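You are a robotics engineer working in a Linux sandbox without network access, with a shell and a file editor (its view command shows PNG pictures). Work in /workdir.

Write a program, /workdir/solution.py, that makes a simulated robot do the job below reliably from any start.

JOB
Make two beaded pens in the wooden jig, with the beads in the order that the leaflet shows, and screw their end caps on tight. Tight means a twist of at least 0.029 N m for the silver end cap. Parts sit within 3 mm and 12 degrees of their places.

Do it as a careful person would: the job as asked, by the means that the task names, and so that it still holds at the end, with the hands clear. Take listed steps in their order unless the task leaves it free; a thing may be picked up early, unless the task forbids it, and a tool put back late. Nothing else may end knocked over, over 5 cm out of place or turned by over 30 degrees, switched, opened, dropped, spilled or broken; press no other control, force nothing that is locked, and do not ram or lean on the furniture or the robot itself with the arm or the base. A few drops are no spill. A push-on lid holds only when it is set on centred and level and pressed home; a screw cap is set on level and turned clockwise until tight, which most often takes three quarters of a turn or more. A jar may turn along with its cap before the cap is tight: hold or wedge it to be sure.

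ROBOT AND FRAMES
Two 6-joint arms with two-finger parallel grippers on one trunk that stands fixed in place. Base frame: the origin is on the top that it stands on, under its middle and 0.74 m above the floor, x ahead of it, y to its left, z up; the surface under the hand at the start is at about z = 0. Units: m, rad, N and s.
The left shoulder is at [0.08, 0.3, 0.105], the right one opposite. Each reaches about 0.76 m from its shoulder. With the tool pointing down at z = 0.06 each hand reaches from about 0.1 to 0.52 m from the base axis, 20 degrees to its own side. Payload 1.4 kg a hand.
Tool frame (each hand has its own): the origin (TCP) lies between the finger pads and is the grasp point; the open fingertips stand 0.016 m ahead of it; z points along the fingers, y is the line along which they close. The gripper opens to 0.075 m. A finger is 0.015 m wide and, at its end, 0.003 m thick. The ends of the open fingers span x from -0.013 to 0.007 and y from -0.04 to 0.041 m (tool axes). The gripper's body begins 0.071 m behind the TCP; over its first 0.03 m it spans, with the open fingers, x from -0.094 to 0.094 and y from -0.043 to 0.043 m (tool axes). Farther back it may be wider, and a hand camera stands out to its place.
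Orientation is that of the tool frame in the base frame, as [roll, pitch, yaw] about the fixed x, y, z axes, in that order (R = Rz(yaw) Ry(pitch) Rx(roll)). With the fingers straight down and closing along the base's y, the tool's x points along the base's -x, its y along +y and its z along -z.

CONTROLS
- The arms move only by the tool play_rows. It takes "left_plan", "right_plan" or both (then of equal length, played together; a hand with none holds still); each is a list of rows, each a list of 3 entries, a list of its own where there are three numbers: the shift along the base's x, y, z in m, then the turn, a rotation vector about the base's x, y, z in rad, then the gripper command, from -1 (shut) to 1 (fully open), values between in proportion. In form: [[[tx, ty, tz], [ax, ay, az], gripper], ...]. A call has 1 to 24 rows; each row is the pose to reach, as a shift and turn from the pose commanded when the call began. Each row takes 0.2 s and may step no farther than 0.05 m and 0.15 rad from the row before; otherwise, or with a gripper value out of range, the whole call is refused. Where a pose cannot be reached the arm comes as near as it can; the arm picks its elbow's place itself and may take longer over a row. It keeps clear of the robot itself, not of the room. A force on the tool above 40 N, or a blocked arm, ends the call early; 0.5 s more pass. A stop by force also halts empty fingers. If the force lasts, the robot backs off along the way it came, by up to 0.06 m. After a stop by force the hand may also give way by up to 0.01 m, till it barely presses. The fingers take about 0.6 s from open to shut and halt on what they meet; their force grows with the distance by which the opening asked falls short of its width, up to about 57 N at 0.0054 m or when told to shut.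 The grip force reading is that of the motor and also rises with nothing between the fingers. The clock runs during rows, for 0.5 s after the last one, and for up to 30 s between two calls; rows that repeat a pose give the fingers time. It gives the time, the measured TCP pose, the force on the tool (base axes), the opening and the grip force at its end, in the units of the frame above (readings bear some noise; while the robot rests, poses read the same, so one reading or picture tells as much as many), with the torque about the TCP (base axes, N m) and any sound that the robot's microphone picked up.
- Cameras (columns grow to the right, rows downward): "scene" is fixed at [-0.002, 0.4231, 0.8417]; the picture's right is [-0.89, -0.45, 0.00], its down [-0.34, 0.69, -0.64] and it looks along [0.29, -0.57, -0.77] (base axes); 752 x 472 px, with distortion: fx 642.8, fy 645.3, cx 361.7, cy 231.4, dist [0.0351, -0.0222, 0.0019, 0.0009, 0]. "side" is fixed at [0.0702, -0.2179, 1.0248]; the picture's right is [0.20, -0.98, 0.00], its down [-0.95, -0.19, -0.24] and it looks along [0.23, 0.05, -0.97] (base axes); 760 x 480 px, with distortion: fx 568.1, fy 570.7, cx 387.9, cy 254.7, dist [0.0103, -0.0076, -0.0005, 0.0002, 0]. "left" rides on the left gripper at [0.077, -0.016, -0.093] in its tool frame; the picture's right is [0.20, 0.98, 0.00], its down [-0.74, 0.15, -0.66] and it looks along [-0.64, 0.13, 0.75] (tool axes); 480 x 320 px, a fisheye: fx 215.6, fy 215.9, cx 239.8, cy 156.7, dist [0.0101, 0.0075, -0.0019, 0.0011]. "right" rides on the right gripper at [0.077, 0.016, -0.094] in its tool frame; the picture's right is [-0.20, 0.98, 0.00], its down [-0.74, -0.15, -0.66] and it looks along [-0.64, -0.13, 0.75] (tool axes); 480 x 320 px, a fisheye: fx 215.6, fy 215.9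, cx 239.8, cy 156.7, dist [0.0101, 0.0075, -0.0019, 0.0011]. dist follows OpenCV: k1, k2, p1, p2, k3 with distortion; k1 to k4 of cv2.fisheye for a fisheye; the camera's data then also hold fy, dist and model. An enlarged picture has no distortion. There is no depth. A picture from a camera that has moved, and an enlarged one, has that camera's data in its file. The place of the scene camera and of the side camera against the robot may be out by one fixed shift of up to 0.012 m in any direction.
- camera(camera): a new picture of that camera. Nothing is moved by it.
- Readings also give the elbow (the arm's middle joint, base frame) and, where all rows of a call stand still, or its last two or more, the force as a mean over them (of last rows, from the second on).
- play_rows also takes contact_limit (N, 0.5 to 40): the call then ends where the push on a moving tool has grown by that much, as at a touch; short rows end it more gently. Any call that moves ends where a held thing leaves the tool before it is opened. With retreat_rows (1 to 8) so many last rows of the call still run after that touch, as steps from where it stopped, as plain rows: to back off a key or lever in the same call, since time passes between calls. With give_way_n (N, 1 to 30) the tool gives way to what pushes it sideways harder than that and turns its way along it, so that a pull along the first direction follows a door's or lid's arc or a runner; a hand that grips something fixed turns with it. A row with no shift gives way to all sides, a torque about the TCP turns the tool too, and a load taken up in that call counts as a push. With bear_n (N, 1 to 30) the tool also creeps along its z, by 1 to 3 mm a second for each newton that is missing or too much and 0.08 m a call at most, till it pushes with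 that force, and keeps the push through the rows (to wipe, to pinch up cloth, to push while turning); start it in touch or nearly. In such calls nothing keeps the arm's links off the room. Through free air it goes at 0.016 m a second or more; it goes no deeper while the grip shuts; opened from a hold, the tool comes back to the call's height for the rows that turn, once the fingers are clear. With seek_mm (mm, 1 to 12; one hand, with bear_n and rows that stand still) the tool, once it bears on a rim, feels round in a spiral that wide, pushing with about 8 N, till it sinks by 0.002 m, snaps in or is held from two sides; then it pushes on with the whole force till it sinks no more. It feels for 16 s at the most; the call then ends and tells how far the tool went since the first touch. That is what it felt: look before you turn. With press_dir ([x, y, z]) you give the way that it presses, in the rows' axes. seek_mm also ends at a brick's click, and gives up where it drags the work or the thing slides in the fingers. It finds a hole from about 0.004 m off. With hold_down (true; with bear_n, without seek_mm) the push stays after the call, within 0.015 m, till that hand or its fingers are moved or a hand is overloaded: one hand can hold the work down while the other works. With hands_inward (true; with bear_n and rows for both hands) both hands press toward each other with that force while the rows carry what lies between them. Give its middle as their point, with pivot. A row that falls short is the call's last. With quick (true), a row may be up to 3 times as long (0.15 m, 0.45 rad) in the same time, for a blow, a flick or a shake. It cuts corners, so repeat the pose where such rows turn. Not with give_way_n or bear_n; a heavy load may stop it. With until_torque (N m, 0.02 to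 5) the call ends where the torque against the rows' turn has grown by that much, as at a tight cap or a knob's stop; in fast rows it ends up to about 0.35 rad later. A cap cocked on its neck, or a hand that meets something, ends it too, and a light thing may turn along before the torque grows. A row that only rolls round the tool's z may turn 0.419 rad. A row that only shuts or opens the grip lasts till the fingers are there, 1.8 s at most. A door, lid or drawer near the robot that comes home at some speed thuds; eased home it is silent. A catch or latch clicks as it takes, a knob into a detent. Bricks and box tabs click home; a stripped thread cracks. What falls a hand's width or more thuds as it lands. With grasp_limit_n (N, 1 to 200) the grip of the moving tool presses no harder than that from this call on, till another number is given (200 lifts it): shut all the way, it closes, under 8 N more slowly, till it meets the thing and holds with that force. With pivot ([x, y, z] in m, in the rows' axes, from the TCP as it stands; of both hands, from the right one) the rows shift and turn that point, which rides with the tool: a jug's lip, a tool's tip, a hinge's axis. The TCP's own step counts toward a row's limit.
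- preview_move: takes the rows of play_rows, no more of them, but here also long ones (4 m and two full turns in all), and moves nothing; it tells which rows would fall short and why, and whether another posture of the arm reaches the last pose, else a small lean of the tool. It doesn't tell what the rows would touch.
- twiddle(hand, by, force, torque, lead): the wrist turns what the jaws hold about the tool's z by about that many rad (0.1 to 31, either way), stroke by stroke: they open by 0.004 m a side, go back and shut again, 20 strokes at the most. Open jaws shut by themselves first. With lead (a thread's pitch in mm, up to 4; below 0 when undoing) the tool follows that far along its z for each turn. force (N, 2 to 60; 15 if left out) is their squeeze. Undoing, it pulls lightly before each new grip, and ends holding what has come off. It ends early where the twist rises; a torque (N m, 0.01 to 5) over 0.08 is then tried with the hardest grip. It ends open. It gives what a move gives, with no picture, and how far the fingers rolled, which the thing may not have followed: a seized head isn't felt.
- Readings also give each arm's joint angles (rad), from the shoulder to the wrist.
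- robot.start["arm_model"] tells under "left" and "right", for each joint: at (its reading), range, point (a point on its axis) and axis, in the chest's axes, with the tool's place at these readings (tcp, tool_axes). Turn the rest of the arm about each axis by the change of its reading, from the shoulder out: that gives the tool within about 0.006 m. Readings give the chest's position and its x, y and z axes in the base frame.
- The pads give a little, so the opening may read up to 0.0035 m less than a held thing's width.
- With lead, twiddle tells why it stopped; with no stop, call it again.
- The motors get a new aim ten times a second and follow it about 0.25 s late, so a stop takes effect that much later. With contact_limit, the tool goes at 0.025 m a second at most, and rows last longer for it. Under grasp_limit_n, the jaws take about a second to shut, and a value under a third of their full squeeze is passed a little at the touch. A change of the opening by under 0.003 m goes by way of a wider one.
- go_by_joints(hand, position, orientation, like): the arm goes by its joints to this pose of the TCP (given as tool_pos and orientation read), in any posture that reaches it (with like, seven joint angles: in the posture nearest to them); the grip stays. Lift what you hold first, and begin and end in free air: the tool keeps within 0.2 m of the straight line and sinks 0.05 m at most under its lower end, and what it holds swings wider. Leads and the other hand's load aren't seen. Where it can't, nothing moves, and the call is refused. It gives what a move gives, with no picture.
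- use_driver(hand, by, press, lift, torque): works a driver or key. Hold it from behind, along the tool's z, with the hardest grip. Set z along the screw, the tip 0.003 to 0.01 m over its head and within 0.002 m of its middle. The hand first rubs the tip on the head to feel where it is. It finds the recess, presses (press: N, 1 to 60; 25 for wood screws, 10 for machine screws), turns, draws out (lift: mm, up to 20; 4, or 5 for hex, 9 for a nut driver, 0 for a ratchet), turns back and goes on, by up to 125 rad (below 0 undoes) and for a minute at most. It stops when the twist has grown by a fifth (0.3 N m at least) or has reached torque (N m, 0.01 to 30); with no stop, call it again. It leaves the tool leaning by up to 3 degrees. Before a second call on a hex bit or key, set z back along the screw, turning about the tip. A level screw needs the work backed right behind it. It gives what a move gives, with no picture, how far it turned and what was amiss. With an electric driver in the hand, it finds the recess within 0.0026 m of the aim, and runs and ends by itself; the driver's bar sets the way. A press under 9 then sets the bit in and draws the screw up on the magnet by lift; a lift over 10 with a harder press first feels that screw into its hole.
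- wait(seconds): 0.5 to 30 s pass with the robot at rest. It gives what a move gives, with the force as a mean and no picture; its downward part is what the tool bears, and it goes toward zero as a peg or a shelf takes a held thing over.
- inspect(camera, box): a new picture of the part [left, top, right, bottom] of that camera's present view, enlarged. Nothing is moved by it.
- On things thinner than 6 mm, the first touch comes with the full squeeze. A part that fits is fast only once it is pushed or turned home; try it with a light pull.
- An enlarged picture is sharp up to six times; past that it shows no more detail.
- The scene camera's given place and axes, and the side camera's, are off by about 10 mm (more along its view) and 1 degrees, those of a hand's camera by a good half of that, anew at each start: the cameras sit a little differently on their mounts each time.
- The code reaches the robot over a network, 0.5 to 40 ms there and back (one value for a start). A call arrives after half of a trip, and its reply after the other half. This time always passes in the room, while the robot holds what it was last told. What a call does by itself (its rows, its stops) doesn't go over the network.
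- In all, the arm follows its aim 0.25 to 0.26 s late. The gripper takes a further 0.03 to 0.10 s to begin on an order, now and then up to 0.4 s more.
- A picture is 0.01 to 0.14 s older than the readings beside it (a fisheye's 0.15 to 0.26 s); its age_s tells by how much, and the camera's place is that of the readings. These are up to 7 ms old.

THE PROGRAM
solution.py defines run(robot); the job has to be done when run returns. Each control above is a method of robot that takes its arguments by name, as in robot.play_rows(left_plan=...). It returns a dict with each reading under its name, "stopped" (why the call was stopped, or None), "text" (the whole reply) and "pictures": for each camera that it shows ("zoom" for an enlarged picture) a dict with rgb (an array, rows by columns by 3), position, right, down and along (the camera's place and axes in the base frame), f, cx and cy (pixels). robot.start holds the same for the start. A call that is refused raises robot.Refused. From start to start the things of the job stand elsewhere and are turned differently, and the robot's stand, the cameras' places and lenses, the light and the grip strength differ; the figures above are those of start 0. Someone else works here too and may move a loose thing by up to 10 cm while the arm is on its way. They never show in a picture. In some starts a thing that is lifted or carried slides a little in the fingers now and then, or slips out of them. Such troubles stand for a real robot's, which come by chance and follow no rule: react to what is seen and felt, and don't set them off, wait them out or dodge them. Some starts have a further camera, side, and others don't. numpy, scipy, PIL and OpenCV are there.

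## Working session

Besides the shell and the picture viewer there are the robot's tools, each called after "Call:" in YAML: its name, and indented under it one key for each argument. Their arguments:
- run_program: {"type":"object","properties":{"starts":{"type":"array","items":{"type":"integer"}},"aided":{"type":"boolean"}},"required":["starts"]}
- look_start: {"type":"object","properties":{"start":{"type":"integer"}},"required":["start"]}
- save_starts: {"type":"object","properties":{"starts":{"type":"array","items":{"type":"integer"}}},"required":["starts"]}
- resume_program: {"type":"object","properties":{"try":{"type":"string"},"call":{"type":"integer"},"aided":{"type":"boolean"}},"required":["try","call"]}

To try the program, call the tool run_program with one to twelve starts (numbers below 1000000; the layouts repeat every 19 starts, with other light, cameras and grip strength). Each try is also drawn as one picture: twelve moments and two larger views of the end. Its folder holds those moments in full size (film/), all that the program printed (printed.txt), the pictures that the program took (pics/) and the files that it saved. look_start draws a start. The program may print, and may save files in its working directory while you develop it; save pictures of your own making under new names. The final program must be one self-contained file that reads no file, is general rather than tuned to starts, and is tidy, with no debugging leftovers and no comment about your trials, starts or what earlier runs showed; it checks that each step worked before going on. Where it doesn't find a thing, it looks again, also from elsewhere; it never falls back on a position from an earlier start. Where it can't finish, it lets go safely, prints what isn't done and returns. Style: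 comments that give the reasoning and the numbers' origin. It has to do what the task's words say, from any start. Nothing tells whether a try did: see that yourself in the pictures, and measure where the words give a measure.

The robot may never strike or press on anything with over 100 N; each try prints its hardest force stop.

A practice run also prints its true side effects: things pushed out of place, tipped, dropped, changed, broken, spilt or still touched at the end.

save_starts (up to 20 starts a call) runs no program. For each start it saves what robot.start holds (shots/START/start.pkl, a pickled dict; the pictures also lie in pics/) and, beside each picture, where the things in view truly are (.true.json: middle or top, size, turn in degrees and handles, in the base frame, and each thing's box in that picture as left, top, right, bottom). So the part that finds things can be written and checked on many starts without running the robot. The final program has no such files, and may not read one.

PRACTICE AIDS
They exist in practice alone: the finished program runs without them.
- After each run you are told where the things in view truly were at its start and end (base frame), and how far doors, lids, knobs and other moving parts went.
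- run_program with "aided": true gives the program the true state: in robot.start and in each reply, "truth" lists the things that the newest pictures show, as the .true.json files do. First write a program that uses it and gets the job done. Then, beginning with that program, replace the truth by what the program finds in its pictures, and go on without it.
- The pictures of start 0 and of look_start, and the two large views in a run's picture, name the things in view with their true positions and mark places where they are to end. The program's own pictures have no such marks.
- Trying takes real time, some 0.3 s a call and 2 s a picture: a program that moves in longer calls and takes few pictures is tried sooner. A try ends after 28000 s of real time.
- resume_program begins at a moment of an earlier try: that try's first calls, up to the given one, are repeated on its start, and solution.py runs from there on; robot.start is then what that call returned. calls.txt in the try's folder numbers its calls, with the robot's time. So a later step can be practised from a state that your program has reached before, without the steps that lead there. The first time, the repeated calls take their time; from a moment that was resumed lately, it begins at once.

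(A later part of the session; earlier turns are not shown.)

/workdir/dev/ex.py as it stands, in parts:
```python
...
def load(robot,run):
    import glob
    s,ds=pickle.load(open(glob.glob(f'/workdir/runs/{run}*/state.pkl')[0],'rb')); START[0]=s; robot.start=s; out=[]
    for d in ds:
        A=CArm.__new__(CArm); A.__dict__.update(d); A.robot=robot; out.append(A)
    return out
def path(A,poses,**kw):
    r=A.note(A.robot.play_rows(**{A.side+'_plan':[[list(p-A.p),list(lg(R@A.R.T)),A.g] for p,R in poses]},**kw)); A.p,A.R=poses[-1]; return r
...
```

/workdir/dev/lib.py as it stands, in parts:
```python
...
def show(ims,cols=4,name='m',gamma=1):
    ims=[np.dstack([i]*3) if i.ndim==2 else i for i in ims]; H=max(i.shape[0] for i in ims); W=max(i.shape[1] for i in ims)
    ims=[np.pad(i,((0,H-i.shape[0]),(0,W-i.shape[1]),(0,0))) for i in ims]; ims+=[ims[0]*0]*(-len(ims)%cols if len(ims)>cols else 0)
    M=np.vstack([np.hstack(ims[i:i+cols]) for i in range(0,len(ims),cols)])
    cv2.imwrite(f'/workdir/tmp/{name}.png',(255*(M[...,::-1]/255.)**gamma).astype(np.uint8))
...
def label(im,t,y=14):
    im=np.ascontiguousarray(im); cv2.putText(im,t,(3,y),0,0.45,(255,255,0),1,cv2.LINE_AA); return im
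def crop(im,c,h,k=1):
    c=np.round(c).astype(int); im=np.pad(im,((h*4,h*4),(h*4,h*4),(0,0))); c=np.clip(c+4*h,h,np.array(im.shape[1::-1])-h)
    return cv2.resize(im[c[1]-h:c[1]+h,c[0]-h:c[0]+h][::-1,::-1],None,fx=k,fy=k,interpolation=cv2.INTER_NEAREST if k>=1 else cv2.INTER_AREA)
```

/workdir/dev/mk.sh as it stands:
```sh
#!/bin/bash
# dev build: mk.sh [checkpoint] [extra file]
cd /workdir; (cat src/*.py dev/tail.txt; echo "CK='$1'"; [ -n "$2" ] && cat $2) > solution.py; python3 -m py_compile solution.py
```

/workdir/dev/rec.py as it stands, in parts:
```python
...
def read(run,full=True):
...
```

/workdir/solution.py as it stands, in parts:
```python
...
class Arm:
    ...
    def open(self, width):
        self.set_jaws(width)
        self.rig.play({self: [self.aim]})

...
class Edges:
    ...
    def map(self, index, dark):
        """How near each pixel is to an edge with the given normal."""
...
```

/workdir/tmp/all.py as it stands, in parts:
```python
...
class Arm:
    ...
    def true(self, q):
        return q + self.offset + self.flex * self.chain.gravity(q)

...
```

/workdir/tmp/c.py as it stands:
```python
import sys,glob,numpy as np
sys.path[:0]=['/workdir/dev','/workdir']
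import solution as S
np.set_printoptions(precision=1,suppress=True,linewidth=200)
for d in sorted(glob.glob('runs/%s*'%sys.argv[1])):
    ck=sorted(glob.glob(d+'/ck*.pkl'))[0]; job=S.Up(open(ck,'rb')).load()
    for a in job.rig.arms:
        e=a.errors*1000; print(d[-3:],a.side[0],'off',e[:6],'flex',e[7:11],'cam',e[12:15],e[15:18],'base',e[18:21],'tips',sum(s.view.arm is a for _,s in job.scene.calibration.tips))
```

```bash
cd /workdir; sed -n 200,560p src/i_job.py
```

```text
        if not picks or picks[0].cost > 20:
            # Leaning sideways too, a hand gets some centimetres farther out and nearer in.
            picks += allowed(self.picks(part, None, (-0.6, -0.3, 0.1, 0.6, 0.66, 0.72), yaws, np.arange(-4, 5) * 0.17))
        return min(picks, key=lambda pick: pick.cost, default=None)

    def picks(self, part, pen, tilts, yaws, banks):
        kind, options = part.kind, []
        poses = np.array([(yaw, tilt, bank) for tilt in tilts for yaw in yaws for bank in banks])
        attitudes = np.array([attitude(*pose) for pose in poses])
        offsets = np.einsum("nij,nj->ni", attitudes, pad_point(attitudes, part.rest(), kind.radius))
        places = part.centre - offsets
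        for arm in self.rig.arms:
            q, cost = self.rate(arm, [places + 0.055 * UP, places + 3 * MM * UP], attitudes, opening(kind), [part])
            cost += contortion(q) + 6 * np.abs(attitudes[:, 2, 1])
            cost += 4 * np.maximum(arm.chain.low[2] + 0.3 - q[:, 0, 2], 0)
            cost += sum(6 * (norm(turn_of(attitudes @ R.T)) < 0.3) for R in part.failed)
            onward = np.full(len(poses), DETOUR, float)
            if part.axis is not UP:
                lean = np.abs(upright_tilt(kind, part.axis @ attitudes))
                cost += 8 * np.maximum(lean - TILTS[-1], 0) + 20 * (part.axis @ attitudes)[:, 1] ** 2
            elif pen:
                # A tilt serves at the pen if three headings do; under 0.15 the gripper's body would hide the rod.
                above = self.rate(arm, [pen.along(PEN_LENGTH + 0.02) - offsets], attitudes, 2 * kind.radius)[1]
                above = np.repeat(np.sort(above.reshape(len(tilts), -1))[:, 2], len(yaws)) + 2 * np.abs(poses[:, 1] - 0.5)
                onward = np.where(poses[:, 1] > 0.15, np.minimum(above, DETOUR), DETOUR)
            options += map(Pick, cost + onward, [arm] * len(q), q, attitudes, onward < DETOUR)
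        return options

    def examine(self, part):
        """Tell how a part lies, from steep views of three sides."""
        kind, sightings = part.kind, []
        for view in self.look_round(part.centre, (-0.35, -0.1, 0.15), [part], 3):
            seen, share = spot_part(view, kind, part.centre, UP, 14 * MM)
            if share > 0.2 and has_colour(view, kind, seen):
                sightings.append((view, seen))
            elif not sightings:
                break
        part.axis, part.examined = likely_axis(sightings, kind), True
        found = [(view, *spot_part(view, kind, seen, part.axis, 3 * MM)) for view, seen in sightings]
        log("examined", part.axis, *[share for _, _, share in found])
        if max([share for _, _, share in found], default=0) < 0.5:
            self.scene.rejected.append(part)
            raise Lost(f"the {kind.name} is not where it was seen")
        height = self.scene.floor(part.centre) + part.rest()
        part.centre = np.median([view.on_plane(view.project(seen), height) for view, seen, _ in found], 0)

    def look_at(self, arm, part, R):
        """Where a part is for the hand just above it; None if it is not seen to lie as was thought."""
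        kind, pad = part.kind, pad_point(R, part.rest(), part.kind.radius)
        options = []
        for height in (0.028, 0.07):        # from low down, something may stand in the way
            arm.line(part.centre + height * UP, R, pad)
            view = arm.zoom(part.centre, 0.028)
            seen, _ = spot_part(view, kind, part.centre, part.axis, 15 * MM)
            seen, share = range_by_size(view, lambda at: part_outline(view, kind, at, part.axis), seen, 3 * MM, 0.08)
            bore = bore_shows(view, kind, seen, part.axis)
            log("seen", share, bore, has_colour(view, kind, seen), seen - part.centre)
            # Of a cap on its side, no more than half matches the outline of one that stands.
            likely = share > 0.4 if part.examined else share > 0.56 and (kind is CAP or bore > 0)
            if likely and has_colour(view, kind, seen):
                # The size tells the distance better than the table does, whose height the arm knows only roughly.
                toward = view.on_plane(view.project(seen), part.centre[2]) - seen
                options.append((share, seen + unit(toward) * min(norm(toward) / 4, 1.5 * MM)))
                if share > 0.56:
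                    break
        return max(options, key=lambda option: option[0], default=(0, None))[1]

    def fetch_part(self, pen, kind):
        part = next((part for part in self.scene.parts if part.kind is kind), None)
        if part is None:
            self.scene.rejected.clear()
            raise Lost(f"no {kind.name} is to be seen")
        pick = self.plan_pick(part, pen)
        if pick is None:
            self.scene.rejected.append(part)
            raise Lost(f"the {kind.name} is out of reach")
        cost, arm, q, R, direct = pick
        log("pick", part.centre, part.axis, arm.side, cost, bearing(R[:, 1]) - np.pi / 2, np.arcsin(-R[2, 0]), direct)
        arm.set_jaws(opening(kind))
        self.space.travel(arm, *q)
        centre = self.look_at(arm, part, R)
        if centre is None:
            part.failed += [R] * part.examined
            return self.examine(part)
        pad = pad_point(R, part.rest(), kind.radius)
        arm.line(centre + 0.012 * UP, R, pad)
        arm.nudge(pad, centre + 0.012 * UP, 1.2 * MM, 3 * MM, tries=3)
        # Aiming a little low lets the fingertips rest on the table, which sets their height better than the joints can.
        arm.line(centre - 2.5 * MM * UP, R, pad, pace=6 * MM)
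        p, reached = arm.pose()
        log("down", p + reached @ pad - centre)
        arm.shut(PINCH)
        log("width", arm.width)
        if not holds(arm, kind, 3.5 * MM):
            part.failed.append(R)
            part.examined = False
            arm.open(opening(kind))
            arm.shift(0.04 * UP)
            raise Trouble(f"the fingers missed the {kind.name}")
        p, R = arm.pose()
        centre = p + R @ (R.T @ (centre - p) * [1, 0, 1])
        axis = unit(R @ (R.T @ part.axis * [1, 0, 1])) if part.axis is not UP else UP
        axis = -axis if kind is not CAP and axis @ R[:, 2] > 0 else axis
        arm.grip = Grip(arm, kind, centre - axis * kind.height / 2, frame_about(axis), direct and holds(arm, kind, 1.8 * MM))
        self.scene.parts.remove(part)
        self.scene.update()
        arm.shift(0.05 * UP)

    def free_spots(self, arm, point, height, attitudes, room):
        """Free places on the table, and the postures that set a point of the tool down there in these attitudes.

        Returns their costs, postures, attitudes, places, and the directions from the nearest arm's base.
        They lie well within reach, even if a thing is then moved by a hand's width.
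        """
        ways = np.array([heading(yaw) * reach for reach in (0.27, 0.31, 0.35, 0.39) for yaw in np.linspace(-1.0, 0.3, 8)])
        ways = np.r_[ways, ways * [1, -1, 1]]
        spots = np.repeat([other.chain.base for other in self.rig.arms], len(ways) // 2, 0) + ways
        free = np.flatnonzero(self.space.gaps(spots + room * UP) > room - 1 * MM)
        which, how = np.repeat(free, len(attitudes)), np.tile(np.arange(len(attitudes)), len(free))
        places = spots[which] + height * UP - attitudes[how] @ point
        q, cost = self.rate(arm, [places + 0.05 * UP, places + 3 * MM * UP], attitudes[how], arm.width + 14 * MM)
        return cost + contortion(q) + norm(spots[which] - arm.pose()[0]), q, attitudes[how], spots[which], unit(ways[which])

    def put_down(self, grip):
        """Set a part down in a free place where a hand gets at it well, and as nearly upright as the table allows."""
        arm, kind = grip.arm, grip.kind
        axis = grip.axes[:, 2]
        bank = np.arctan(axis[1] / (axis[2] - 1e-9))
        upright, middle = upright_tilt(kind, turn(EX * bank) @ axis), grip.point + axis * kind.height / 2
        tips = np.concatenate([on_finger(FINGER_TIP, side, grip.width) for side in (-1, 1)])
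        options = []
        for tilt in {np.clip(upright, low, TILTS[-1]) for low in (-0.6, -0.3)}:
            attitudes, lean = np.array([attitude(yaw, tilt, bank) for yaw in AROUND[::2]]), abs(upright - tilt)
            lowest = max(Part(kind, middle, axis=attitudes[0] @ axis).rest(), ((middle - tips) @ attitudes[0, 2]).max())
            cost, q, R, spots, outward = self.free_spots(arm, middle, lowest, attitudes, 0.06)
            # If it falls back on its side, the end that belongs on top is to face an arm.
            cost += 8 * lean + 2 * (lean > 0.4) * (unit(level(R @ axis)) * outward).sum(1)
            options += zip(cost, q, R, spots + lowest * UP, [lean] * len(cost))
        cost, q, R, spot, lean = cheapest(options, 45, Trouble(f"there is no place to put the {kind.name} down"))
        log("put", spot, cost, upright, lean)
        self.space.travel(arm, *q)
        arm.line(spot - 1 * MM * UP, R, middle, pace=8 * MM)
        p, R = arm.pose()
        part = Part(kind, level(p + R @ middle), axis=UP if lean < 0.7 else unit(level(R @ axis)))
        part.centre[2] = part.rest()
        self.let_go(grip, opening(kind))
        arm.shift(0.05 * UP)
        self.scene.parts.insert(0, part)
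        self.scene.update()

    def lay_down(self, grip):
        """Lay a blank on the table, as nearly flat as the hand can turn it."""
        arm, attitudes = grip.arm, np.array([attitude(yaw, TILTS[0]) for yaw in AROUND[::2]])
        height = max(-attitudes[0, 2] @ grip.point + 3 * MM, 0.016)
        options = zip(*self.free_spots(arm, np.zeros(3), height, attitudes, 0.1))
        _, q, R, spot, _ = cheapest(options, 45, Trouble("there is no place to lay the blank down"))
        self.space.travel(arm, *q)
        arm.line(spot + height * UP, R, pace=8 * MM)
        self.let_go(grip, 0.03)
        arm.shift(0.05 * UP)

    def thread(self, grip, pen):
        arm, kind, tip = grip.arm, grip.kind, pen.along(PEN_LENGTH)
        grip.tries -= 1
        attitudes = turn(np.outer(AROUND, UP)) @ grip.axes.T
        arms = self.take_posts(arm, tip, *self.stations(arm, grip.point, tip, (25 * MM, 3 * MM), attitudes, grip.width + 0.01, [pen]))
        threading = Threading(arms, grip, pen)
        try:
            threading.work_on()
        except Trouble:
            arms[1].barred.append(arms[1].q)
            arm.shift(0.025 * UP, pace=5 * MM)
            raise
        pen.seen_with(threading.tip)
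        self.let_go(grip, opening(kind))
        arm.shift(0.03 * UP - 0.02 * arm.pose()[1][:, 2])
        if not self.sits_on(pen, kind, arms[1]):
            raise Lost(f"the {kind.name} did not stay on the rod")
        pen.parts.append(kind)
        self.scene.update()

    def sits_on(self, pen, kind, *watchers):
        """Whether a part is in its place on a pen, as a watcher or else a hand from another side sees it."""
        centre = pen.along(pen.seat(kind) - 5 * MM)
        views = itertools.chain((arm.zoom(centre, 0.028) for arm in watchers), self.look_round(centre, (0.45, 0.7), [pen], 3))
        return any(shows_on(view, pen, kind) for view in views)

    # ---- screwing

    def strokes(self, pen, centre):
        """The runs of headings through which a hand can turn the cap, clockwise; the longer, the cheaper."""
        options, yaws = [], np.arange(np.pi, -np.pi, -STROKE_STEP)
        for arm, tilt in itertools.product(self.rig.arms, (0.35, 0.45, 0.55, 0.65, 0.75)):
            attitudes = np.array([attitude(yaw, tilt) for yaw in yaws])
            pad = pad_point(attitudes[0], CAP.height / 2 - 1 * MM)
            q, cost = self.rate(arm, [centre + rise * UP - attitudes @ pad for rise in (0.025, 0)], attitudes, 0.03, [pen])
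            runs, count = ndimage.label((cost - arm.dread(q[:, 0]) < 1.2) & (arm.leeway(q).min(1) > 0.07))
            for run in range(1, count + 1):
                index = np.flatnonzero(runs == run)
                index = index[max(0, (len(index) - 23) // 2):][:23]
                options.append((5 * tilt - len(index) + arm.dread(q[index[0], 0]), arm, q[index[0]], attitudes[index], pad))
        return options

    def screw(self, pen):
        """Turn the cap, stroke by stroke, till it has sunk by its thread's length and the fingers slip on it.

        The thread is four turns of 0.5 mm. Pinched with 16 N the cap slips at 0.07 N m: over twice the twist
        that is asked for, and too little to wrench the pen round in the jig.
        """
        centre = pen.along(pen.seat(CAP))
        _, arm, q, attitudes, pad = cheapest(self.strokes(pen, centre), -3, Trouble("no hand can turn the cap"))
        log("strokes", arm.side, len(attitudes), np.arcsin(-attitudes[0][2, 0]))
        self.space.travel(self.rig.other(arm), TUCKED)
        arm.set_jaws(0.03)
        self.space.travel(arm, *q)
        arm.line(centre + 0.012 * UP, attitudes[0], pad)

        def sweep(order):
            arm.follow(arm.postures(centre - order @ pad, order, arm.q)[0][::-2][::-1])

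        turns, misses, gaps, before = 0, 0, [], pen.sunk
        while not pen.tight and turns < 8 and misses < 3:
            view = arm.zoom(centre - 6 * MM * UP, 0.02)
            cap, share = range_by_size(view, lambda at: part_outline(view, CAP, at), centre, 6 * MM, 0.04)
            if share > 0.35:
                gaps.append((turns, gap_under(view, cap)))
                # One picture tells the cap's direction well, but its distance only roughly.
                centre = view.eye + unit(cap - view.eye) * (0.8 * norm(centre - view.eye) + 0.2 * norm(cap - view.eye))
            log("cap", turns, share, gaps[-1][1] * 1000 if gaps else 0, cap - centre, pen.sunk * 1000)
            if not turns:
                arm.line(centre, attitudes[0], pad)
            arm.nudge(pad, centre, 1.5 * MM, 1 * MM, tries=3)
            arm.shut(16)
            if holds(arm, CAP, 1.8 * MM):
                sweep(attitudes)
            log("stroke", arm.width)
            if holds(arm, CAP, 1.8 * MM):
                turns, misses = turns + (len(attitudes) - 1) * STROKE_STEP / (2 * np.pi), 0
            else:
                misses += 1
            arm.open(0.03)
            # It counts as tight if it had already sunk most of the way a turn and a half ago.
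            earlier = [gap for then, gap in gaps if 0.9 < turns - then < 2.2]
            if len(gaps) > 3 and earlier:
                pen.sunk = before + np.median([gap + PITCH * then for then, gap in gaps[:3]]) - np.median(earlier)
            pen.tight = turns > 5 and pen.sunk > 1.3 * MM
            if not pen.tight and norm(turn_of(arm.pose()[1] @ attitudes[0].T)) > 0.2:
                sweep(attitudes[::-1])
        arm.shift(0.025 * UP)
        if not pen.tight:
            arm.barred.append(q[0])
            pen.tries += 1
            if not self.sits_on(pen, CAP):
                pen.parts.remove(CAP)
                pen.sunk = pen.tries = 0
                raise Lost("the cap has come off")
            raise Trouble("the cap is not seen to sink")

    # ---- the order of the steps

    def next_step(self):
        scene = self.scene
        grip = next((arm.grip for arm in self.rig.arms if arm.grip), None)
        if not scene.holes:
            return scene.first_survey, ()
        if scene.stale:
            return scene.survey_again, ()
        if None in scene.pens:
            return (self.seat_blank, (grip,)) if grip else (self.fetch_blank, ())
        for pen in scene.pens:
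            if CAP in pen.parts and not pen.tight and pen.tries < 3:
                return self.screw, (pen,)
        pen = min(scene.pens, key=lambda pen: len(pen.parts))
        if grip:
            return (self.thread, (grip, pen)) if grip.tries else (self.put_down, (grip,))
        if CAP not in pen.parts:
            return self.fetch_part, (pen, (BEADS + (CAP,))[len(pen.parts)])

    def undone(self):
        pens = [pen for pen in self.scene.pens if pen]
        return ["a blank is not in the jig"] * (2 - len(pens)) \
            + [f"a pen lacks its {kind.name}" for pen in pens for kind in (BEADS + (CAP,))[len(pen.parts):]] \
            + ["an end cap is not tight" for pen in pens if CAP in pen.parts and not pen.tight]

    def attempt(self, step, *arguments):
        try:
            step(*arguments)
        except (Trouble, self.rig.robot.Refused, ValueError, IndexError, cv2.error) as trouble:
            # The last three come of pictures that show nothing to fit.
            log("TROUBLE", trouble, "" if isinstance(trouble, Trouble) else traceback.format_exc()[-700:])
            print(f"Trouble: {trouble}")
            self.scene.stale |= isinstance(trouble, Lost)
            for arm in self.rig.arms:
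                if arm.grip and arm.width < 4 * MM:
                    arm.grip, self.scene.stale = None, True

    def do(self):
        tried = Counter()
        while (step := self.next_step()) and tried[state := tuple(self.undone())] < PATIENCE:
            tried[state] += 1
            self.attempt(step[0], *step[1])
        for arm in self.rig.arms:
            if arm.grip:
                self.attempt(self.put_down if arm.grip.kind else self.lay_down, arm.grip)
            self.attempt(self.space.travel, arm, TUCKED)
        print("Not done: " + "; ".join(self.undone()) if self.undone() else "Both pens are made.")
        log("LEFT", *self.undone())


def cheapest(options, limit, trouble):
    """Of some tuples that begin with a cost, the cheapest."""
    best = min(options, key=lambda option: option[0], default=[np.inf])
    if best[0] > limit:
        raise trouble
    return best


def allowed(picks):
    """A list of the cheapest pick that the robot lets its arm make, if there is one."""
    picks = sorted((pick for pick in picks if pick.cost < 60), key=lambda pick: pick.cost)[:60]
    return list(itertools.islice((pick for pick in picks if all(map(pick.arm.may_stand, pick.posture[::-1]))), 1))


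def contortion(postures):
    """A small cost for a wrist that is bent sideways or rolled, where the calibration holds less well."""
    return 0.15 * (postures[:, 0, 5] ** 2 + (postures[:, 0, 4] - np.pi / 2) ** 2)


def opening(kind):
    return 2 * kind.radius + 14 * MM


def holds(arm, kind, within):
    """Whether the fingers' opening is that of a part; the pads give by about 0.7 mm."""
    return abs(arm.width - 2 * kind.radius + 0.7 * MM) < within


def upright_tilt(kind, axis):
    """The tool's tilt at which a part with this axis in the tool stands. A bead may stand on either end."""
    tilt = np.arctan2(-axis[..., 0], -axis[..., 2])
    return tilt if kind is CAP else wrap(2 * tilt) / 2


def run(robot):
    Job(robot).do()
```

```bash
cd /workdir; cat > dev/clean.py <<'E'
"""final build: src without log statements"""
import ast, glob
src = ''.join(open(f).read() for f in sorted(glob.glob('/workdir/src/*.py')))
def is_log(v):
    return isinstance(v, ast.Call) and getattr(v.func, 'id', '') == 'log' or isinstance(v, ast.IfExp) and is_log(v.body)
drop = set()
for n in ast.walk(ast.parse(src)):
    if isinstance(n, ast.Expr) and is_log(n.value): drop |= set(range(n.lineno, n.end_lineno + 1))
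out = ''.join(l for i, l in enumerate(src.splitlines(True), 1) if i not in drop)
ast.parse(out); open('/workdir/solution.py', 'w').write(out)
print(len(out.splitlines()), 'lines; longest', max(map(len, out.splitlines())))
E
python3 dev/clean.py; grep -n "log(\|traceback" solution.py; python3 -m pyflakes solution.py 2>/dev/null | head; python3 tmp/th.py 053; python3 tmp/c.py 053
```

```text
2193 lines; longest 135
193:        """log(red / green), log(blue / green) and log(green) of each pixel."""
194:        r, g, b = cv2.split(np.log(cv2.GaussianBlur(self.rgb.astype(np.float32), (0, 0), 0.7) + 4))
530:# Colours are log(red / green) and log(blue / green) less those of the table, which cancels a camera's cast.
053_start196 purple f36 dips 2
053_start199 end f111 dips 2
purple held[0.62 0.71 0.89] stack[0.71 0.85 0.92] rod[0.64 0.86 0.96] aside[0.   0.   0.14] z[157.6 158.7 160.7] dipz[-11.6  -6.8  -1.4] dipr[0.1  0.41 0.78] on[0.68 0.8  0.87] dips[1. 1. 2.]
daisy held[0.7  0.77 0.87] stack[0.69 0.8  0.88] rod[0.63 0.86 0.95] aside[0.  0.  0.1] z[158.1 159.7 160.9] dipz[-9.4  -7.45 -5.2 ] dipr[0.14 0.48 0.92] on[0.66 0.78 0.83] dips[1. 1. 1.]
yellow held[0.63 0.7  0.81] stack[0.68 0.76 0.84] rod[0.66 0.81 0.96] aside[0.   0.   0.14] z[158.8 159.9 161. ] dipz[-9.5  -7.55 -4.3 ] dipr[0.1  0.34 0.81] on[0.67 0.86 0.93] dips[1. 1. 1.]
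pink held[0.65 0.76 0.82] stack[0.68 0.79 0.87] rod[0.54 0.79 0.95] aside[0.   0.14 0.51] z[158.1  159.85 161.  ] dipz[-9.   -5.85 -4.  ] dipr[0.3  0.48 1.  ] on[0.58 0.69 0.74] dips[1. 1. 1.]
end held[0.65 0.77 0.85] stack[0.59 0.7  0.79] rod[0.   0.69 0.94] aside[0.   0.1  0.32] z[158.7 159.8 161.2] dipz[-3.7 -3.5 -1.5] dipr[0.2  0.41 0.71] on[0.67 0.72 0.82] dips[1. 1. 2.]Traceback (most recent call last):
  File "/workdir/tmp/c.py", line 6, in <module>
    ck=sorted(glob.glob(d+'/ck*.pkl'))[0]; job=S.Up(open(ck,'rb')).load()
                                               ^^^^
AttributeError: module 'solution' has no attribute 'Up'. Did you mean: 'UP'?
```

Call:
run_program:
  starts: [200,201]

```text
start 200: the program ran to its end; ended at 1135 s after 918 calls; force stops 0; side effects: none; picture: runs/054_start200/film.png
truly, at the start (base frame, m): pen blank middle [0.432, 0.194, 0.082], turned -115.0 degrees; purple round bead middle [0.189, -0.129, 0.008], turned 35.0 degrees; black daisy bead middle [0.119, -0.133, 0.009], turned -157.0 degrees; yellow drum bead middle [0.543, 0.232, 0.007], turned -37.0 degrees; pink round bead middle [0.342, -0.022, 0.007], turned -136.0 degrees; pen blank middle [0.399, 0.13, 0.082], turned -115.0 degrees; purple round bead middle [0.364, -0.122, 0.008], turned -23.0 degrees; black daisy bead middle [0.174, -0.241, 0.01], turned -43.0 degrees; yellow drum bead middle [0.034, -0.134, 0.007], turned 86.0 degrees; pink round bead middle [0.384, -0.202, 0.007], turned -123.0 degrees; silver end cap middle [0.222, 0.006, 0.007], turned -48.0 degrees; silver end cap middle [0.231, -0.139, 0.007], turned 115.0 degrees; catch tray middle [0.43, 0.375, 0.009], turned -90.0 degrees; bearing cover middle [0.315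, 0.35, 0.005], turned -87.0 degrees; pen blank rack middle [0.415, 0.163, 0.02], turned -115.0 degrees; leaflet middle [0.518, -0.167, 0.133], turned -90.0 degrees
truly, at the end (base frame, m): pen blank middle [0.275, -0.08, 0.082], turned -155.0 degrees; purple round bead middle [0.274, 0.001, 0.1], turned 61.0 degrees; black daisy bead middle [0.275, -0.08, 0.117], turned -126.0 degrees; yellow drum bead middle [0.275, -0.08, 0.133], turned -77.0 degrees; pink round bead middle [0.276, -0.08, 0.146], turned 147.0 degrees; pen blank middle [0.275, 0.001, 0.082], turned -91.0 degrees; purple round bead middle [0.275, -0.08, 0.1], turned -12.0 degrees; black daisy bead middle [0.275, 0.001, 0.117], turned 72.0 degrees; yellow drum bead middle [0.275, 0.001, 0.133], turned 81.0 degrees; pink round bead middle [0.275, 0.001, 0.146], turned -88.0 degrees; silver end cap middle [0.275, 0.001, 0.159], turned -56.0 degrees; silver end cap middle [0.275, -0.08, 0.159], turned 20.0 degrees; bead board middle [0.255, -0.241, 0.008], turned -90.0 degrees; crank handle middle [0.187, 0.371, 0.009], turned -90.0 degrees; bearing cover middle [0.315, 0.35, 0.005], turned -87.0 degrees; bearing cover middle [0.315, 0.41, 0.005], turned -93.0 degrees
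Trouble: the yellow bead is not where it was seen
Both pens are made.

start 201: the program ran to its end; ended at 1047 s after 851 calls; force stops 0; side effects: none; picture: runs/054_start201/film.png
truly, at the start (base frame, m): pen blank middle [0.439, 0.329, 0.082], turned -89.0 degrees; purple round bead middle [0.413, 0.162, 0.008], turned -79.0 degrees; black daisy bead middle [0.393, 0.102, 0.009], turned 71.0 degrees; yellow drum bead middle [0.108, 0.152, 0.007], turned -88.0 degrees; pink round bead middle [0.501, 0.321, 0.007], turned -176.0 degrees; pen blank middle [0.437, 0.257, 0.082], turned -89.0 degrees; purple round bead middle [0.133, -0.198, 0.008], turned -96.0 degrees; black daisy bead middle [0.199, -0.156, 0.009], turned 83.0 degrees; yellow drum bead middle [0.169, 0.105, 0.007], turned 128.0 degrees; pink round bead middle [0.388, -0.113, 0.007], turned -65.0 degrees; silver end cap middle [0.262, 0.103, 0.007], turned 170.0 degrees; silver end cap middle [0.421, 0.015, 0.007], turned 59.0 degrees; pen blank rack middle [0.437, 0.293, 0.02], turned -89.0 degrees; bead board middle [0.305, 0.31, 0.008], turned -90.0 degrees; bead board middle [0.305, -0.09, 0.008], turned -90.0 degrees; leaflet middle [0.589, 0.01, 0.133], turned -90.0 degrees
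truly, at the end (base frame, m): pen blank middle [0.325, 0.07, 0.082], turned -95.0 degrees; purple round bead middle [0.325, 0.069, 0.1], turned -80.0 degrees; black daisy bead middle [0.324, 0.15, 0.117], turned 17.0 degrees; yellow drum bead middle [0.324, 0.15, 0.133], turned -144.0 degrees; pink round bead middle [0.325, 0.15, 0.146], turned 117.0 degrees; pen blank middle [0.325, 0.15, 0.082], turned -95.0 degrees; purple round bead middle [0.324, 0.15, 0.1], turned -27.0 degrees; black daisy bead middle [0.325, 0.069, 0.117], turned 99.0 degrees; yellow drum bead middle [0.325, 0.069, 0.133], turned 93.0 degrees; pink round bead middle [0.325, 0.069, 0.146], turned -79.0 degrees; silver end cap middle [0.325, 0.15, 0.159], turned 62.0 degrees; silver end cap middle [0.325, 0.07, 0.159], turned -111.0 degrees; bead board middle [0.305, 0.31, 0.008], turned -90.0 degrees; pen blank rack middle [0.437, 0.293, 0.02], turned -89.0 degrees; crank handle middle [0.237, 0.521, 0.009], turned -90.0 degrees; bead board middle [0.305, -0.09, 0.008], turned -90.0 degrees
Both pens are made.
```

```bash
cd /workdir; cp solution.py tmp/solution_clean1.py; du -sh runs; df -h /workdir | tail -1
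```

```text
11G	runs
/dev/vda        252G   13G   69G  16% /
```

View /workdir/runs/054_start200/film.png

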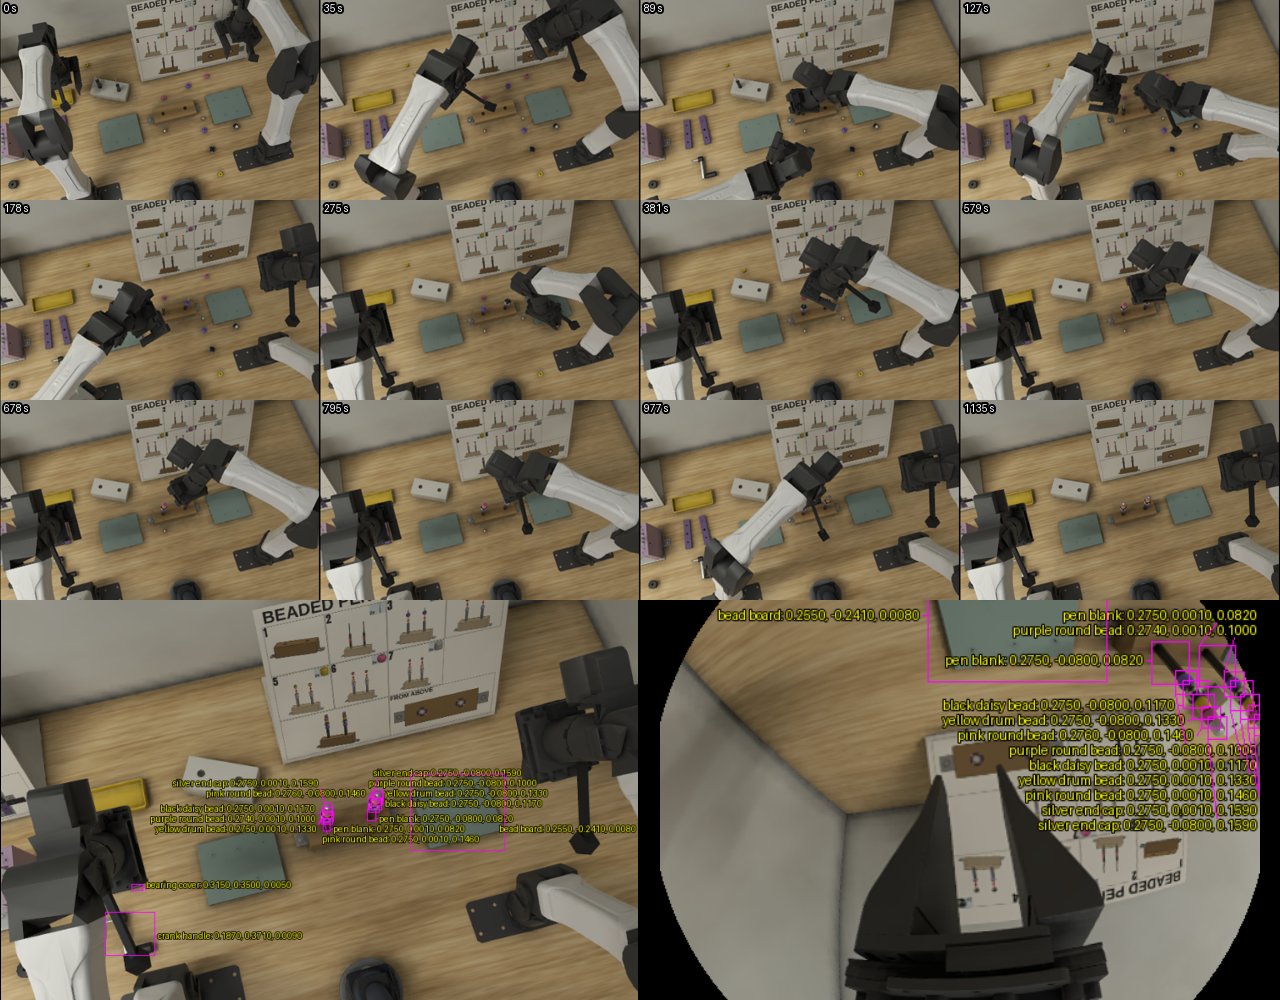

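```bash
cd /workdir; ls shots/3 shots/3/pics; python3 - <<'E'
import json,glob,cv2,numpy as np
t=json.load(open(glob.glob('shots/3/pics/*scene*.true.json')[0])); print(type(t)); print([x for x in (t if isinstance(t,list) else t.get('things',t)) if 'leaf' in str(x)])
E
```

```text
shots/3:
pics
start.pkl

shots/3/pics:
000_left.json
000_left.png
000_left.true.json
000_right.json
000_right.png
000_right.true.json
000_scene.json
000_scene.png
000_scene.true.json
000_side.json
000_side.png
000_side.true.json
<class 'dict'>
[]
```

```bash
cd /workdir; python3 - <<'E'
import json,glob,cv2,numpy as np
t=json.load(open('shots/3/pics/000_scene.true.json')); print(str(t)[:600])
E
cat dev/lib.py; cat dev/rec.py; ls runs/054_start200 runs/054_start200/pics | head -20
```

```text
{'time_s': 0.0, 'things': [{'name': 'pen blank', 'centre': [0.518, 0.24, 0.082], 'size': [0.013, 0.011, 0.153], 'yaw': -100.0, 'tilt': 1, 'foot_top_z': [0.005, 0.158]}, {'name': 'purple round bead', 'centre': [0.227, 0.063, 0.008], 'size': [0.019, 0.019, 0.015], 'yaw': 23.0, 'tilt': 0, 'foot_top_z': [0.0, 0.015], 'box': [324, 354, 336, 366]}, {'name': 'black daisy bead', 'centre': [0.499, 0.109, 0.009], 'size': [0.022, 0.022, 0.018], 'yaw': 173.0, 'tilt': 0, 'foot_top_z': [0.0, 0.018], 'box': [190, 265, 204, 278]}, {'name': 'yellow drum bead', 'centre': [0.232, -0.028, 0.007], 'size': [0.016, 
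import sys,glob,pickle,json,time; sys.path.insert(0,'/workdir/dev')
from rec import *
exec(compile(''.join(open(f).read() for f in sorted(glob.glob('/workdir/src/*.py'))),'/workdir/tmp/all.py','exec'))
open('/workdir/tmp/all.py','w').write(''.join(open(f).read() for f in sorted(glob.glob('/workdir/src/*.py'))))
np.set_printoptions(precision=2,suppress=True,linewidth=190)
def views(run):
    log=read(run); rob=type('R',(),{'start':log[0]}); rig=Rig(rob); V=[]
    for n,k,r in log[1:]:
        if isinstance(r,str): continue
        if n in('camera','inspect'):
            a=rig.arms[k['camera']=='right']; p=r['pictures']['zoom' if n=='inspect' else a.side]; v=View(a,p); v.pic=p; v.n=len(V); V.append(v)
        elif 'left_tool_pos' in r: rig.note(r)
    return rig,V
def truth(s):
    T={}
    for f in glob.glob(f'/workdir/shots/{s%19}/pics/*.true.json'):
        for t in json.load(open(f))['things']: T[(t['name'],tuple(t['centre']))]=t
    return list(T.values())
def show(ims,cols=4,name='m',gamma=1):
    ims=[np.dstack([i]*3) if i.ndim==2 else i for i in ims]; H=max(i.shape[0] for i in ims); W=max(i.shape[1] for i in ims)
    ims=[np.pad(i,((0,H-i.shape[0]),(0,W-i.shape[1]),(0,0))) for i in ims]; ims+=[ims[0]*0]*(-len(ims)%cols if len(ims)>cols else 0)
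    M=np.vstack([np.hstack(ims[i:i+cols]) for i in range(0,len(ims),cols)])
    cv2.imwrite(f'/workdir/tmp/{name}.png',(255*(M[...,::-1]/255.)**gamma).astype(np.uint8))
def dots(im,px,col=(0,255,0),r=1):
    for p in np.reshape(px,(-1,2)):
        if np.abs(p).max()<5000: cv2.circle(im,(int(p[0]*16),int(p[1]*16)),r*16,col,-1,cv2.LINE_AA,4)
    return im
import os
if os.path.exists('/workdir/tmp/m.png'): os.remove('/workdir/tmp/m.png')
def draw(v,ol,f=None,anchor=None,im=None,col=(0,255,0)):
    im=v.rgb.copy() if im is None else im; p=ol[:,:2]
    if f is not None:
        z=((p-anchor)@[1,1j])*f.scale*np.exp(1j*f.turn); p=np.c_[z.real,z.imag]+f.pixel
    for x,y in np.round(p).astype(int):
        if 0<=x<im.shape[1] and 0<=y<im.shape[0]: im[y,x]=col
    return im
def label(im,t,y=14):
    im=np.ascontiguousarray(im); cv2.putText(im,t,(3,y),0,0.45,(255,255,0),1,cv2.LINE_AA); return im
def crop(im,c,h,k=1):
    c=np.round(c).astype(int); im=np.pad(im,((h*4,h*4),(h*4,h*4),(0,0))); c=np.clip(c+4*h,h,np.array(im.shape[1::-1])-h)
    return cv2.resize(im[c[1]-h:c[1]+h,c[0]-h:c[0]+h][::-1,::-1],None,fx=k,fy=k,interpolation=cv2.INTER_NEAREST if k>=1 else cv2.INTER_AREA)
"""dev only: record / replay of robot calls"""
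import pickle,glob,os,cv2,numpy as np
class Refused(Exception): pass
def pack(r):
    if isinstance(r,str) or not r.get('pictures'): return r
    return dict(r,pictures={k:dict(p,rgb=cv2.imencode('.png',p['rgb'])[1].tobytes()) for k,p in r['pictures'].items()})
def unpack(r):
    if isinstance(r,str) or not r.get('pictures'): return r
    return dict(r,pictures={k:dict(p,rgb=cv2.imdecode(np.frombuffer(p['rgb'],np.uint8),1) if isinstance(p['rgb'],bytes) else p['rgb']) for k,p in r['pictures'].items()})
class Rec:
    def __init__(s,robot,run=None,upto=0):
        s.robot=robot; s.t=0; s.n=0; s.old=[]; s.upto=upto; s.f=None; s.k=0
        s.Refused=robot.Refused if robot else Refused
        if run:
            s.old=read(run,False); s.start=unpack(s.old.pop(0))
        else: s.start=robot.start
        if robot: s.put(pack(s.start))
    def put(s,x):
        if s.f is None or s.f.tell()>30e6: s.f=open('log%02d.pkl'%s.k,'wb'); s.k+=1
        pickle.dump(x,s.f); s.f.flush()
    def __getattr__(s,name):
        def call(**kw):
            n=s.n
            if s.old and (n<s.upto or not s.robot):
                if n>=len(s.old): raise EOFError('log ends')
                nm,k0,p=s.old[n]; r=unpack(p)
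                if nm!=name: raise EOFError(f'replay diverged at {n}: {nm} vs {name}')
            else:
                try: r=getattr(s.robot,name)(**kw)
                except s.Refused as e: r=str(e)
                p=pack(r)
            s.n+=1
            if s.robot: s.put((name,kw,p))
            if isinstance(r,str): raise s.Refused(r)
            s.t=r.get('time',s.t)
            return r
        return call
def read(run,full=True):
    out=[]
    for fn in sorted(glob.glob(f'/workdir/runs/{run}/log*.pkl')):
        f=open(fn,'rb')
        while True:
            try: out.append(pickle.load(f))
            except (EOFError,pickle.UnpicklingError): break
    return [unpack(out[0])]+[(n,k,unpack(r)) for n,k,r in out[1:]] if full else out
runs/054_start200:
calls.txt
film
film.png
pics
printed.txt
solution.py

runs/054_start200/pics:
000_left.json
000_left.png
000_right.json
000_right.png
000_scene.json
000_scene.png
000_side.json
000_side.png
007_zoom.json
007_zoom.png
008_zoom.json
```

```bash
cd /workdir; python3 - <<'E'
import json,glob,cv2,numpy as np,os
# rectify the leaflet's face from a survey picture of each layout (dev only, true pose used)
ims=[]
for s in range(19):
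    best=None
    for cam in ('scene','side','left','right'):
        f=f'shots/{s}/pics/000_{cam}'
        if not os.path.exists(f+'.true.json'): continue
        L=[t for t in json.load(open(f+'.true.json'))['things'] if t['name']=='leaflet']
        if not L or cam!='scene': continue
        L=L[0]; j=json.load(open(f+'.json')); im=cv2.imread(f+'.png')
        c=np.array(L['centre']); a=np.radians(L['yaw']+90); h=np.array([np.cos(a),np.sin(a),0]); w=np.array([np.sin(a),-np.cos(a),0])
        u,v=np.meshgrid(np.linspace(-.21,.21,300),np.linspace(1,0,190))
        P=c*[1,1,0]+u[...,None]*w-(1-v[...,None])*0.0965*h+v[...,None]*[0,0,.265]
        d=(P-j['position'])@np.array([j['right'],j['down'],j['along']]).T
        px=(d[...,:2]/d[...,2:]*j['f']+[j['cx'],j['cy']]).astype(np.float32)
        best=cv2.remap(im,px,None,cv2.INTER_CUBIC)
    if best is None: best=np.zeros((190,300,3),np.uint8)
    best=np.clip(best*(200/np.percentile(best,90).clip(1)),0,255).astype(np.uint8); cv2.putText(best,str(s),(3,185),0,0.5,(0,0,255),1); ims.append(best)
ims+=[ims[0]*0]
cv2.imwrite('tmp/m.png',np.vstack([np.hstack(ims[i:i+5]) for i in range(0,20,5)]))
E
```

```text
(no output)
```

View /workdir/tmp/m.png

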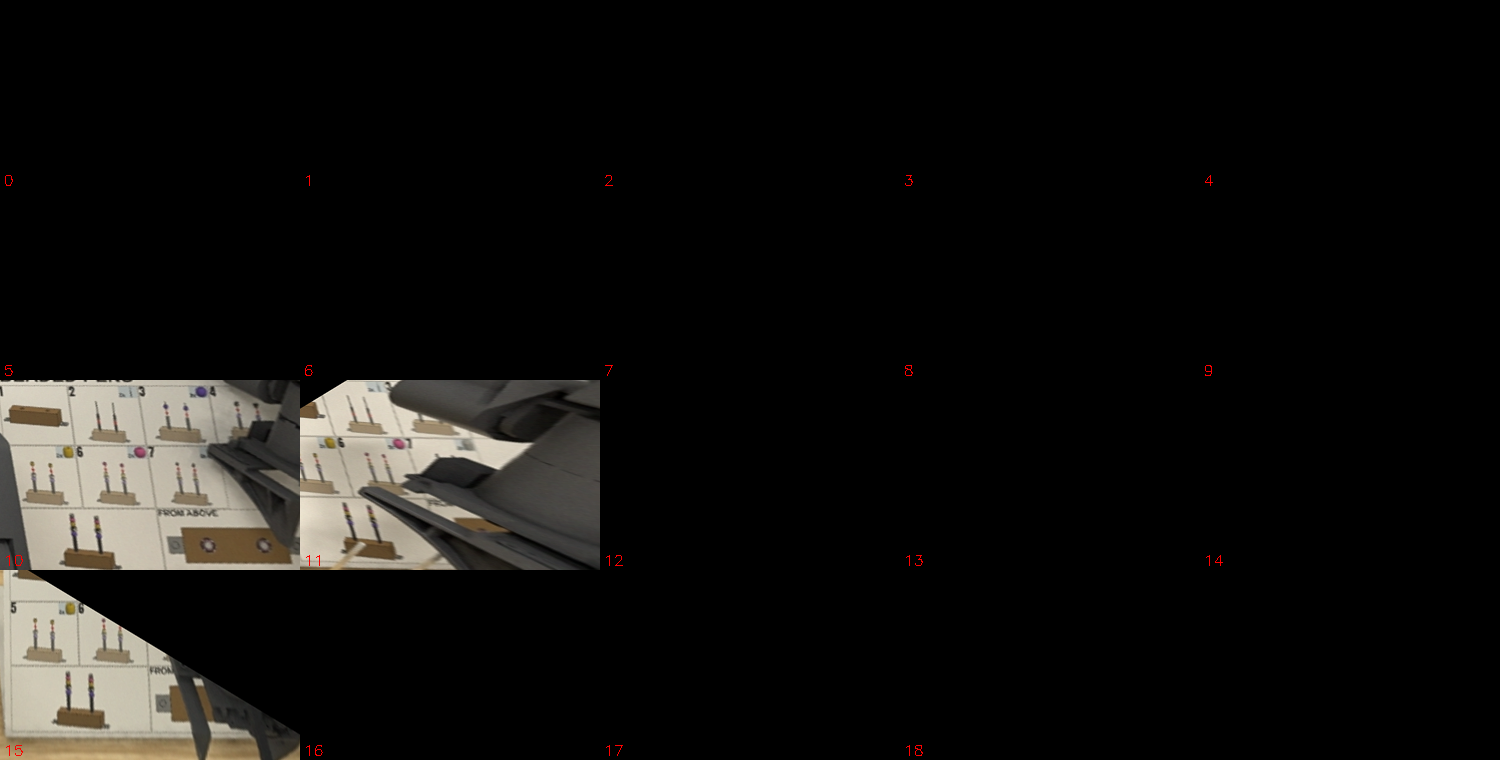

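```bash
cd /workdir; cat > tmp/leaf.py <<'E'
import sys,glob,os,pickle; sys.path.insert(0,'/workdir/dev')
from lib import *
ims=[]
for lay in range(19):
    ds=[d for d in sorted(glob.glob('runs/0[3-9]*_start*')) if int(d.split('start')[1])%19==lay and os.path.exists(d+'/pics/000_left.png') and len(glob.glob(d+'/pics/*_left.png'))>8]
    im=np.zeros((190,300,3),np.uint8)
    if ds:
        d=ds[-1]; best=(0,None)
        for f in sorted(glob.glob(d+'/film/*.png'))[-3:]:
            i=cv2.imread(f)[...,::-1]; g=i.astype(int); white=((g.max(2)-g.min(2))<35)&(g.min(2)>np.percentile(g.min(2),88))
            if white.sum()>best[0]: best=(white.sum(),i,white)
        _,i,w=best; c=np.unravel_index(cv2.blur(w.astype(np.float32),(200,130)).argmax(),w.shape)
        im=crop(i,np.array(c[::-1]),150)[::-1,::-1][55:245]
    ims.append(label(im.copy(),str(lay)))
show(ims,5)
E
python3 tmp/leaf.py
```

```text
(no output)
```

View /workdir/tmp/m.png

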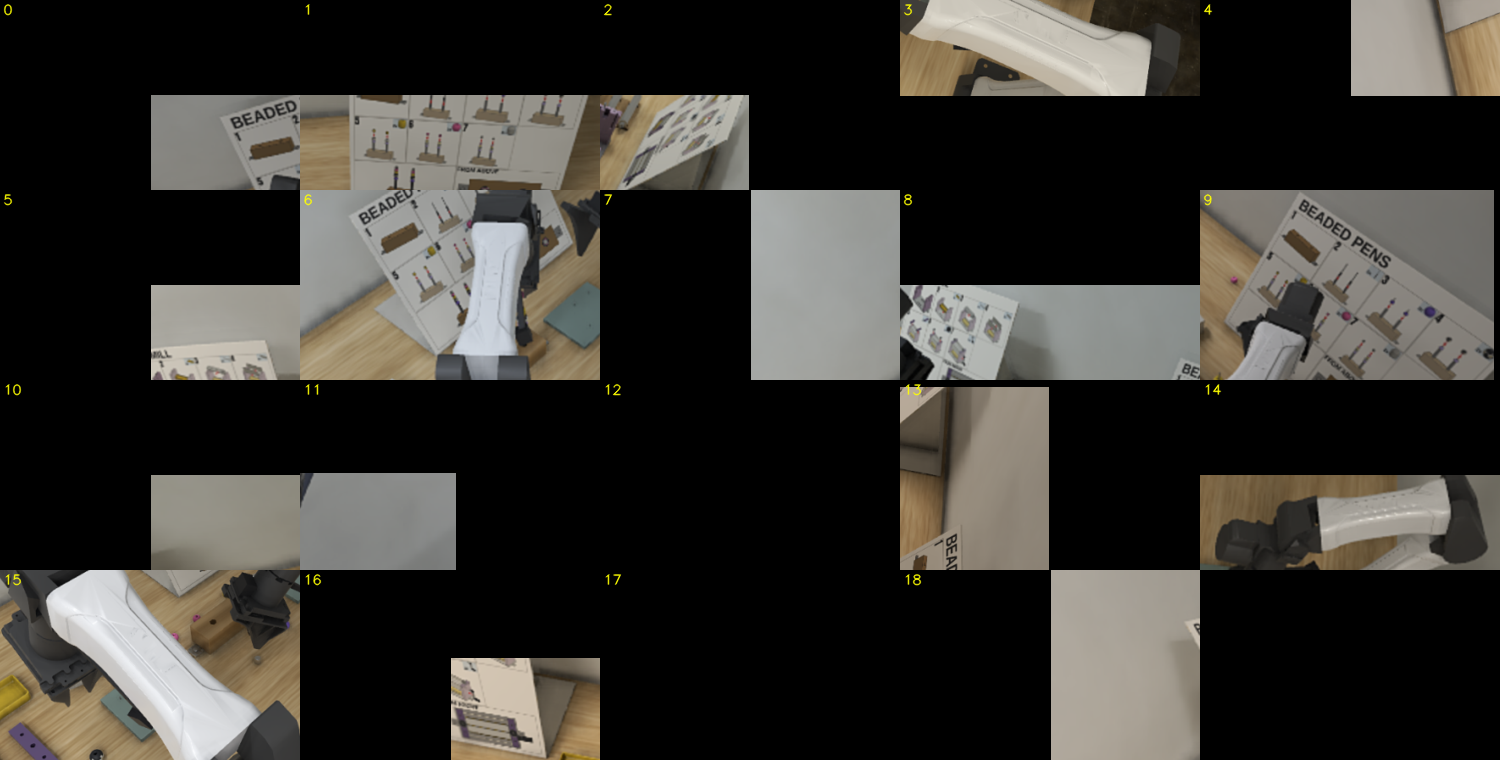

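```bash
cd /workdir; dev/mk.sh; cat dev/off.py; cat tmp/c.py; for l in $(seq 0 18); do echo -n "$l: "; for d in runs/*_start*; do n=${d##*start}; [ $((n%19)) = $l ] && ls $d/log00.pkl >/dev/null 2>&1 && echo -n "${d#runs/} "; done; echo; done | cut -c1-200
```

```text
"""offline replay: off.py RUN [ck number]"""
import sys,os,glob; sys.path[:0]=['/workdir/dev','/workdir']
os.system('rm -f /workdir/tmp/fit/*')
import solution as S
from rec import *
run=sys.argv[1]; r=Rec(None,run); ck=None
base=int(open(f'/workdir/runs/{run}/log.txt').readline().split('/')[0]); S.CK=''
if len(sys.argv)>2:
    ck=f'{run}/ck{int(sys.argv[2]):04d}.pkl'; r.n=int(sys.argv[2])-base
S.run(r,ck)
import sys,glob,numpy as np
sys.path[:0]=['/workdir/dev','/workdir']
import solution as S
np.set_printoptions(precision=1,suppress=True,linewidth=200)
for d in sorted(glob.glob('runs/%s*'%sys.argv[1])):
    ck=sorted(glob.glob(d+'/ck*.pkl'))[0]; job=S.Up(open(ck,'rb')).load()
    for a in job.rig.arms:
        e=a.errors*1000; print(d[-3:],a.side[0],'off',e[:6],'flex',e[7:11],'cam',e[12:15],e[15:18],'base',e[18:21],'tips',sum(s.view.arm is a for _,s in job.scene.calibration.tips))
0: 049_start190 050_start190 
1: 032_start96 033_start96 034_start96 035_start96 049_start191 050_start191 
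2: 032_start97 033_start97 036_start97 041_start97 044_start116 044_start97 045_start135 046_start135 048_start135 053_start192 
3: 049_start193 
4: 049_start194 050_start194 
5: 053_start195 
6: 032_start101 034_start101 053_start196 
7: 032_start102 036_start102 037_start102 038_start102 039_start102 040_start102 041_start102 044_start102 044_start121 045_start140 049_start197 050_start197 
8: 053_start198 
9: 053_start199 
10: 032_start105 033_start105 044_start105 044_start124 045_start143 
11: 
12: 
13: 032_start108 036_start108 041_start108 042_start108 043_start108 044_start108 044_start127 045_start146 046_start108 046_start146 047_start146 048_start108 048_start146 049_start203 051_start203 0
14: 032_start109 036_start109 041_start109 046_start109 047_start109 048_start109 
15: 032_start110 044_start110 044_start129 
16: 032_start111 034_start111 
17: 
18: 032_start113 
```

```bash
cd /workdir; cat tmp/noscrew.py; dev/mk.sh "" tmp/noscrew.py
```

```text
def _noscrew(s, pen): pen.tight = True
Job.screw = _noscrew
```

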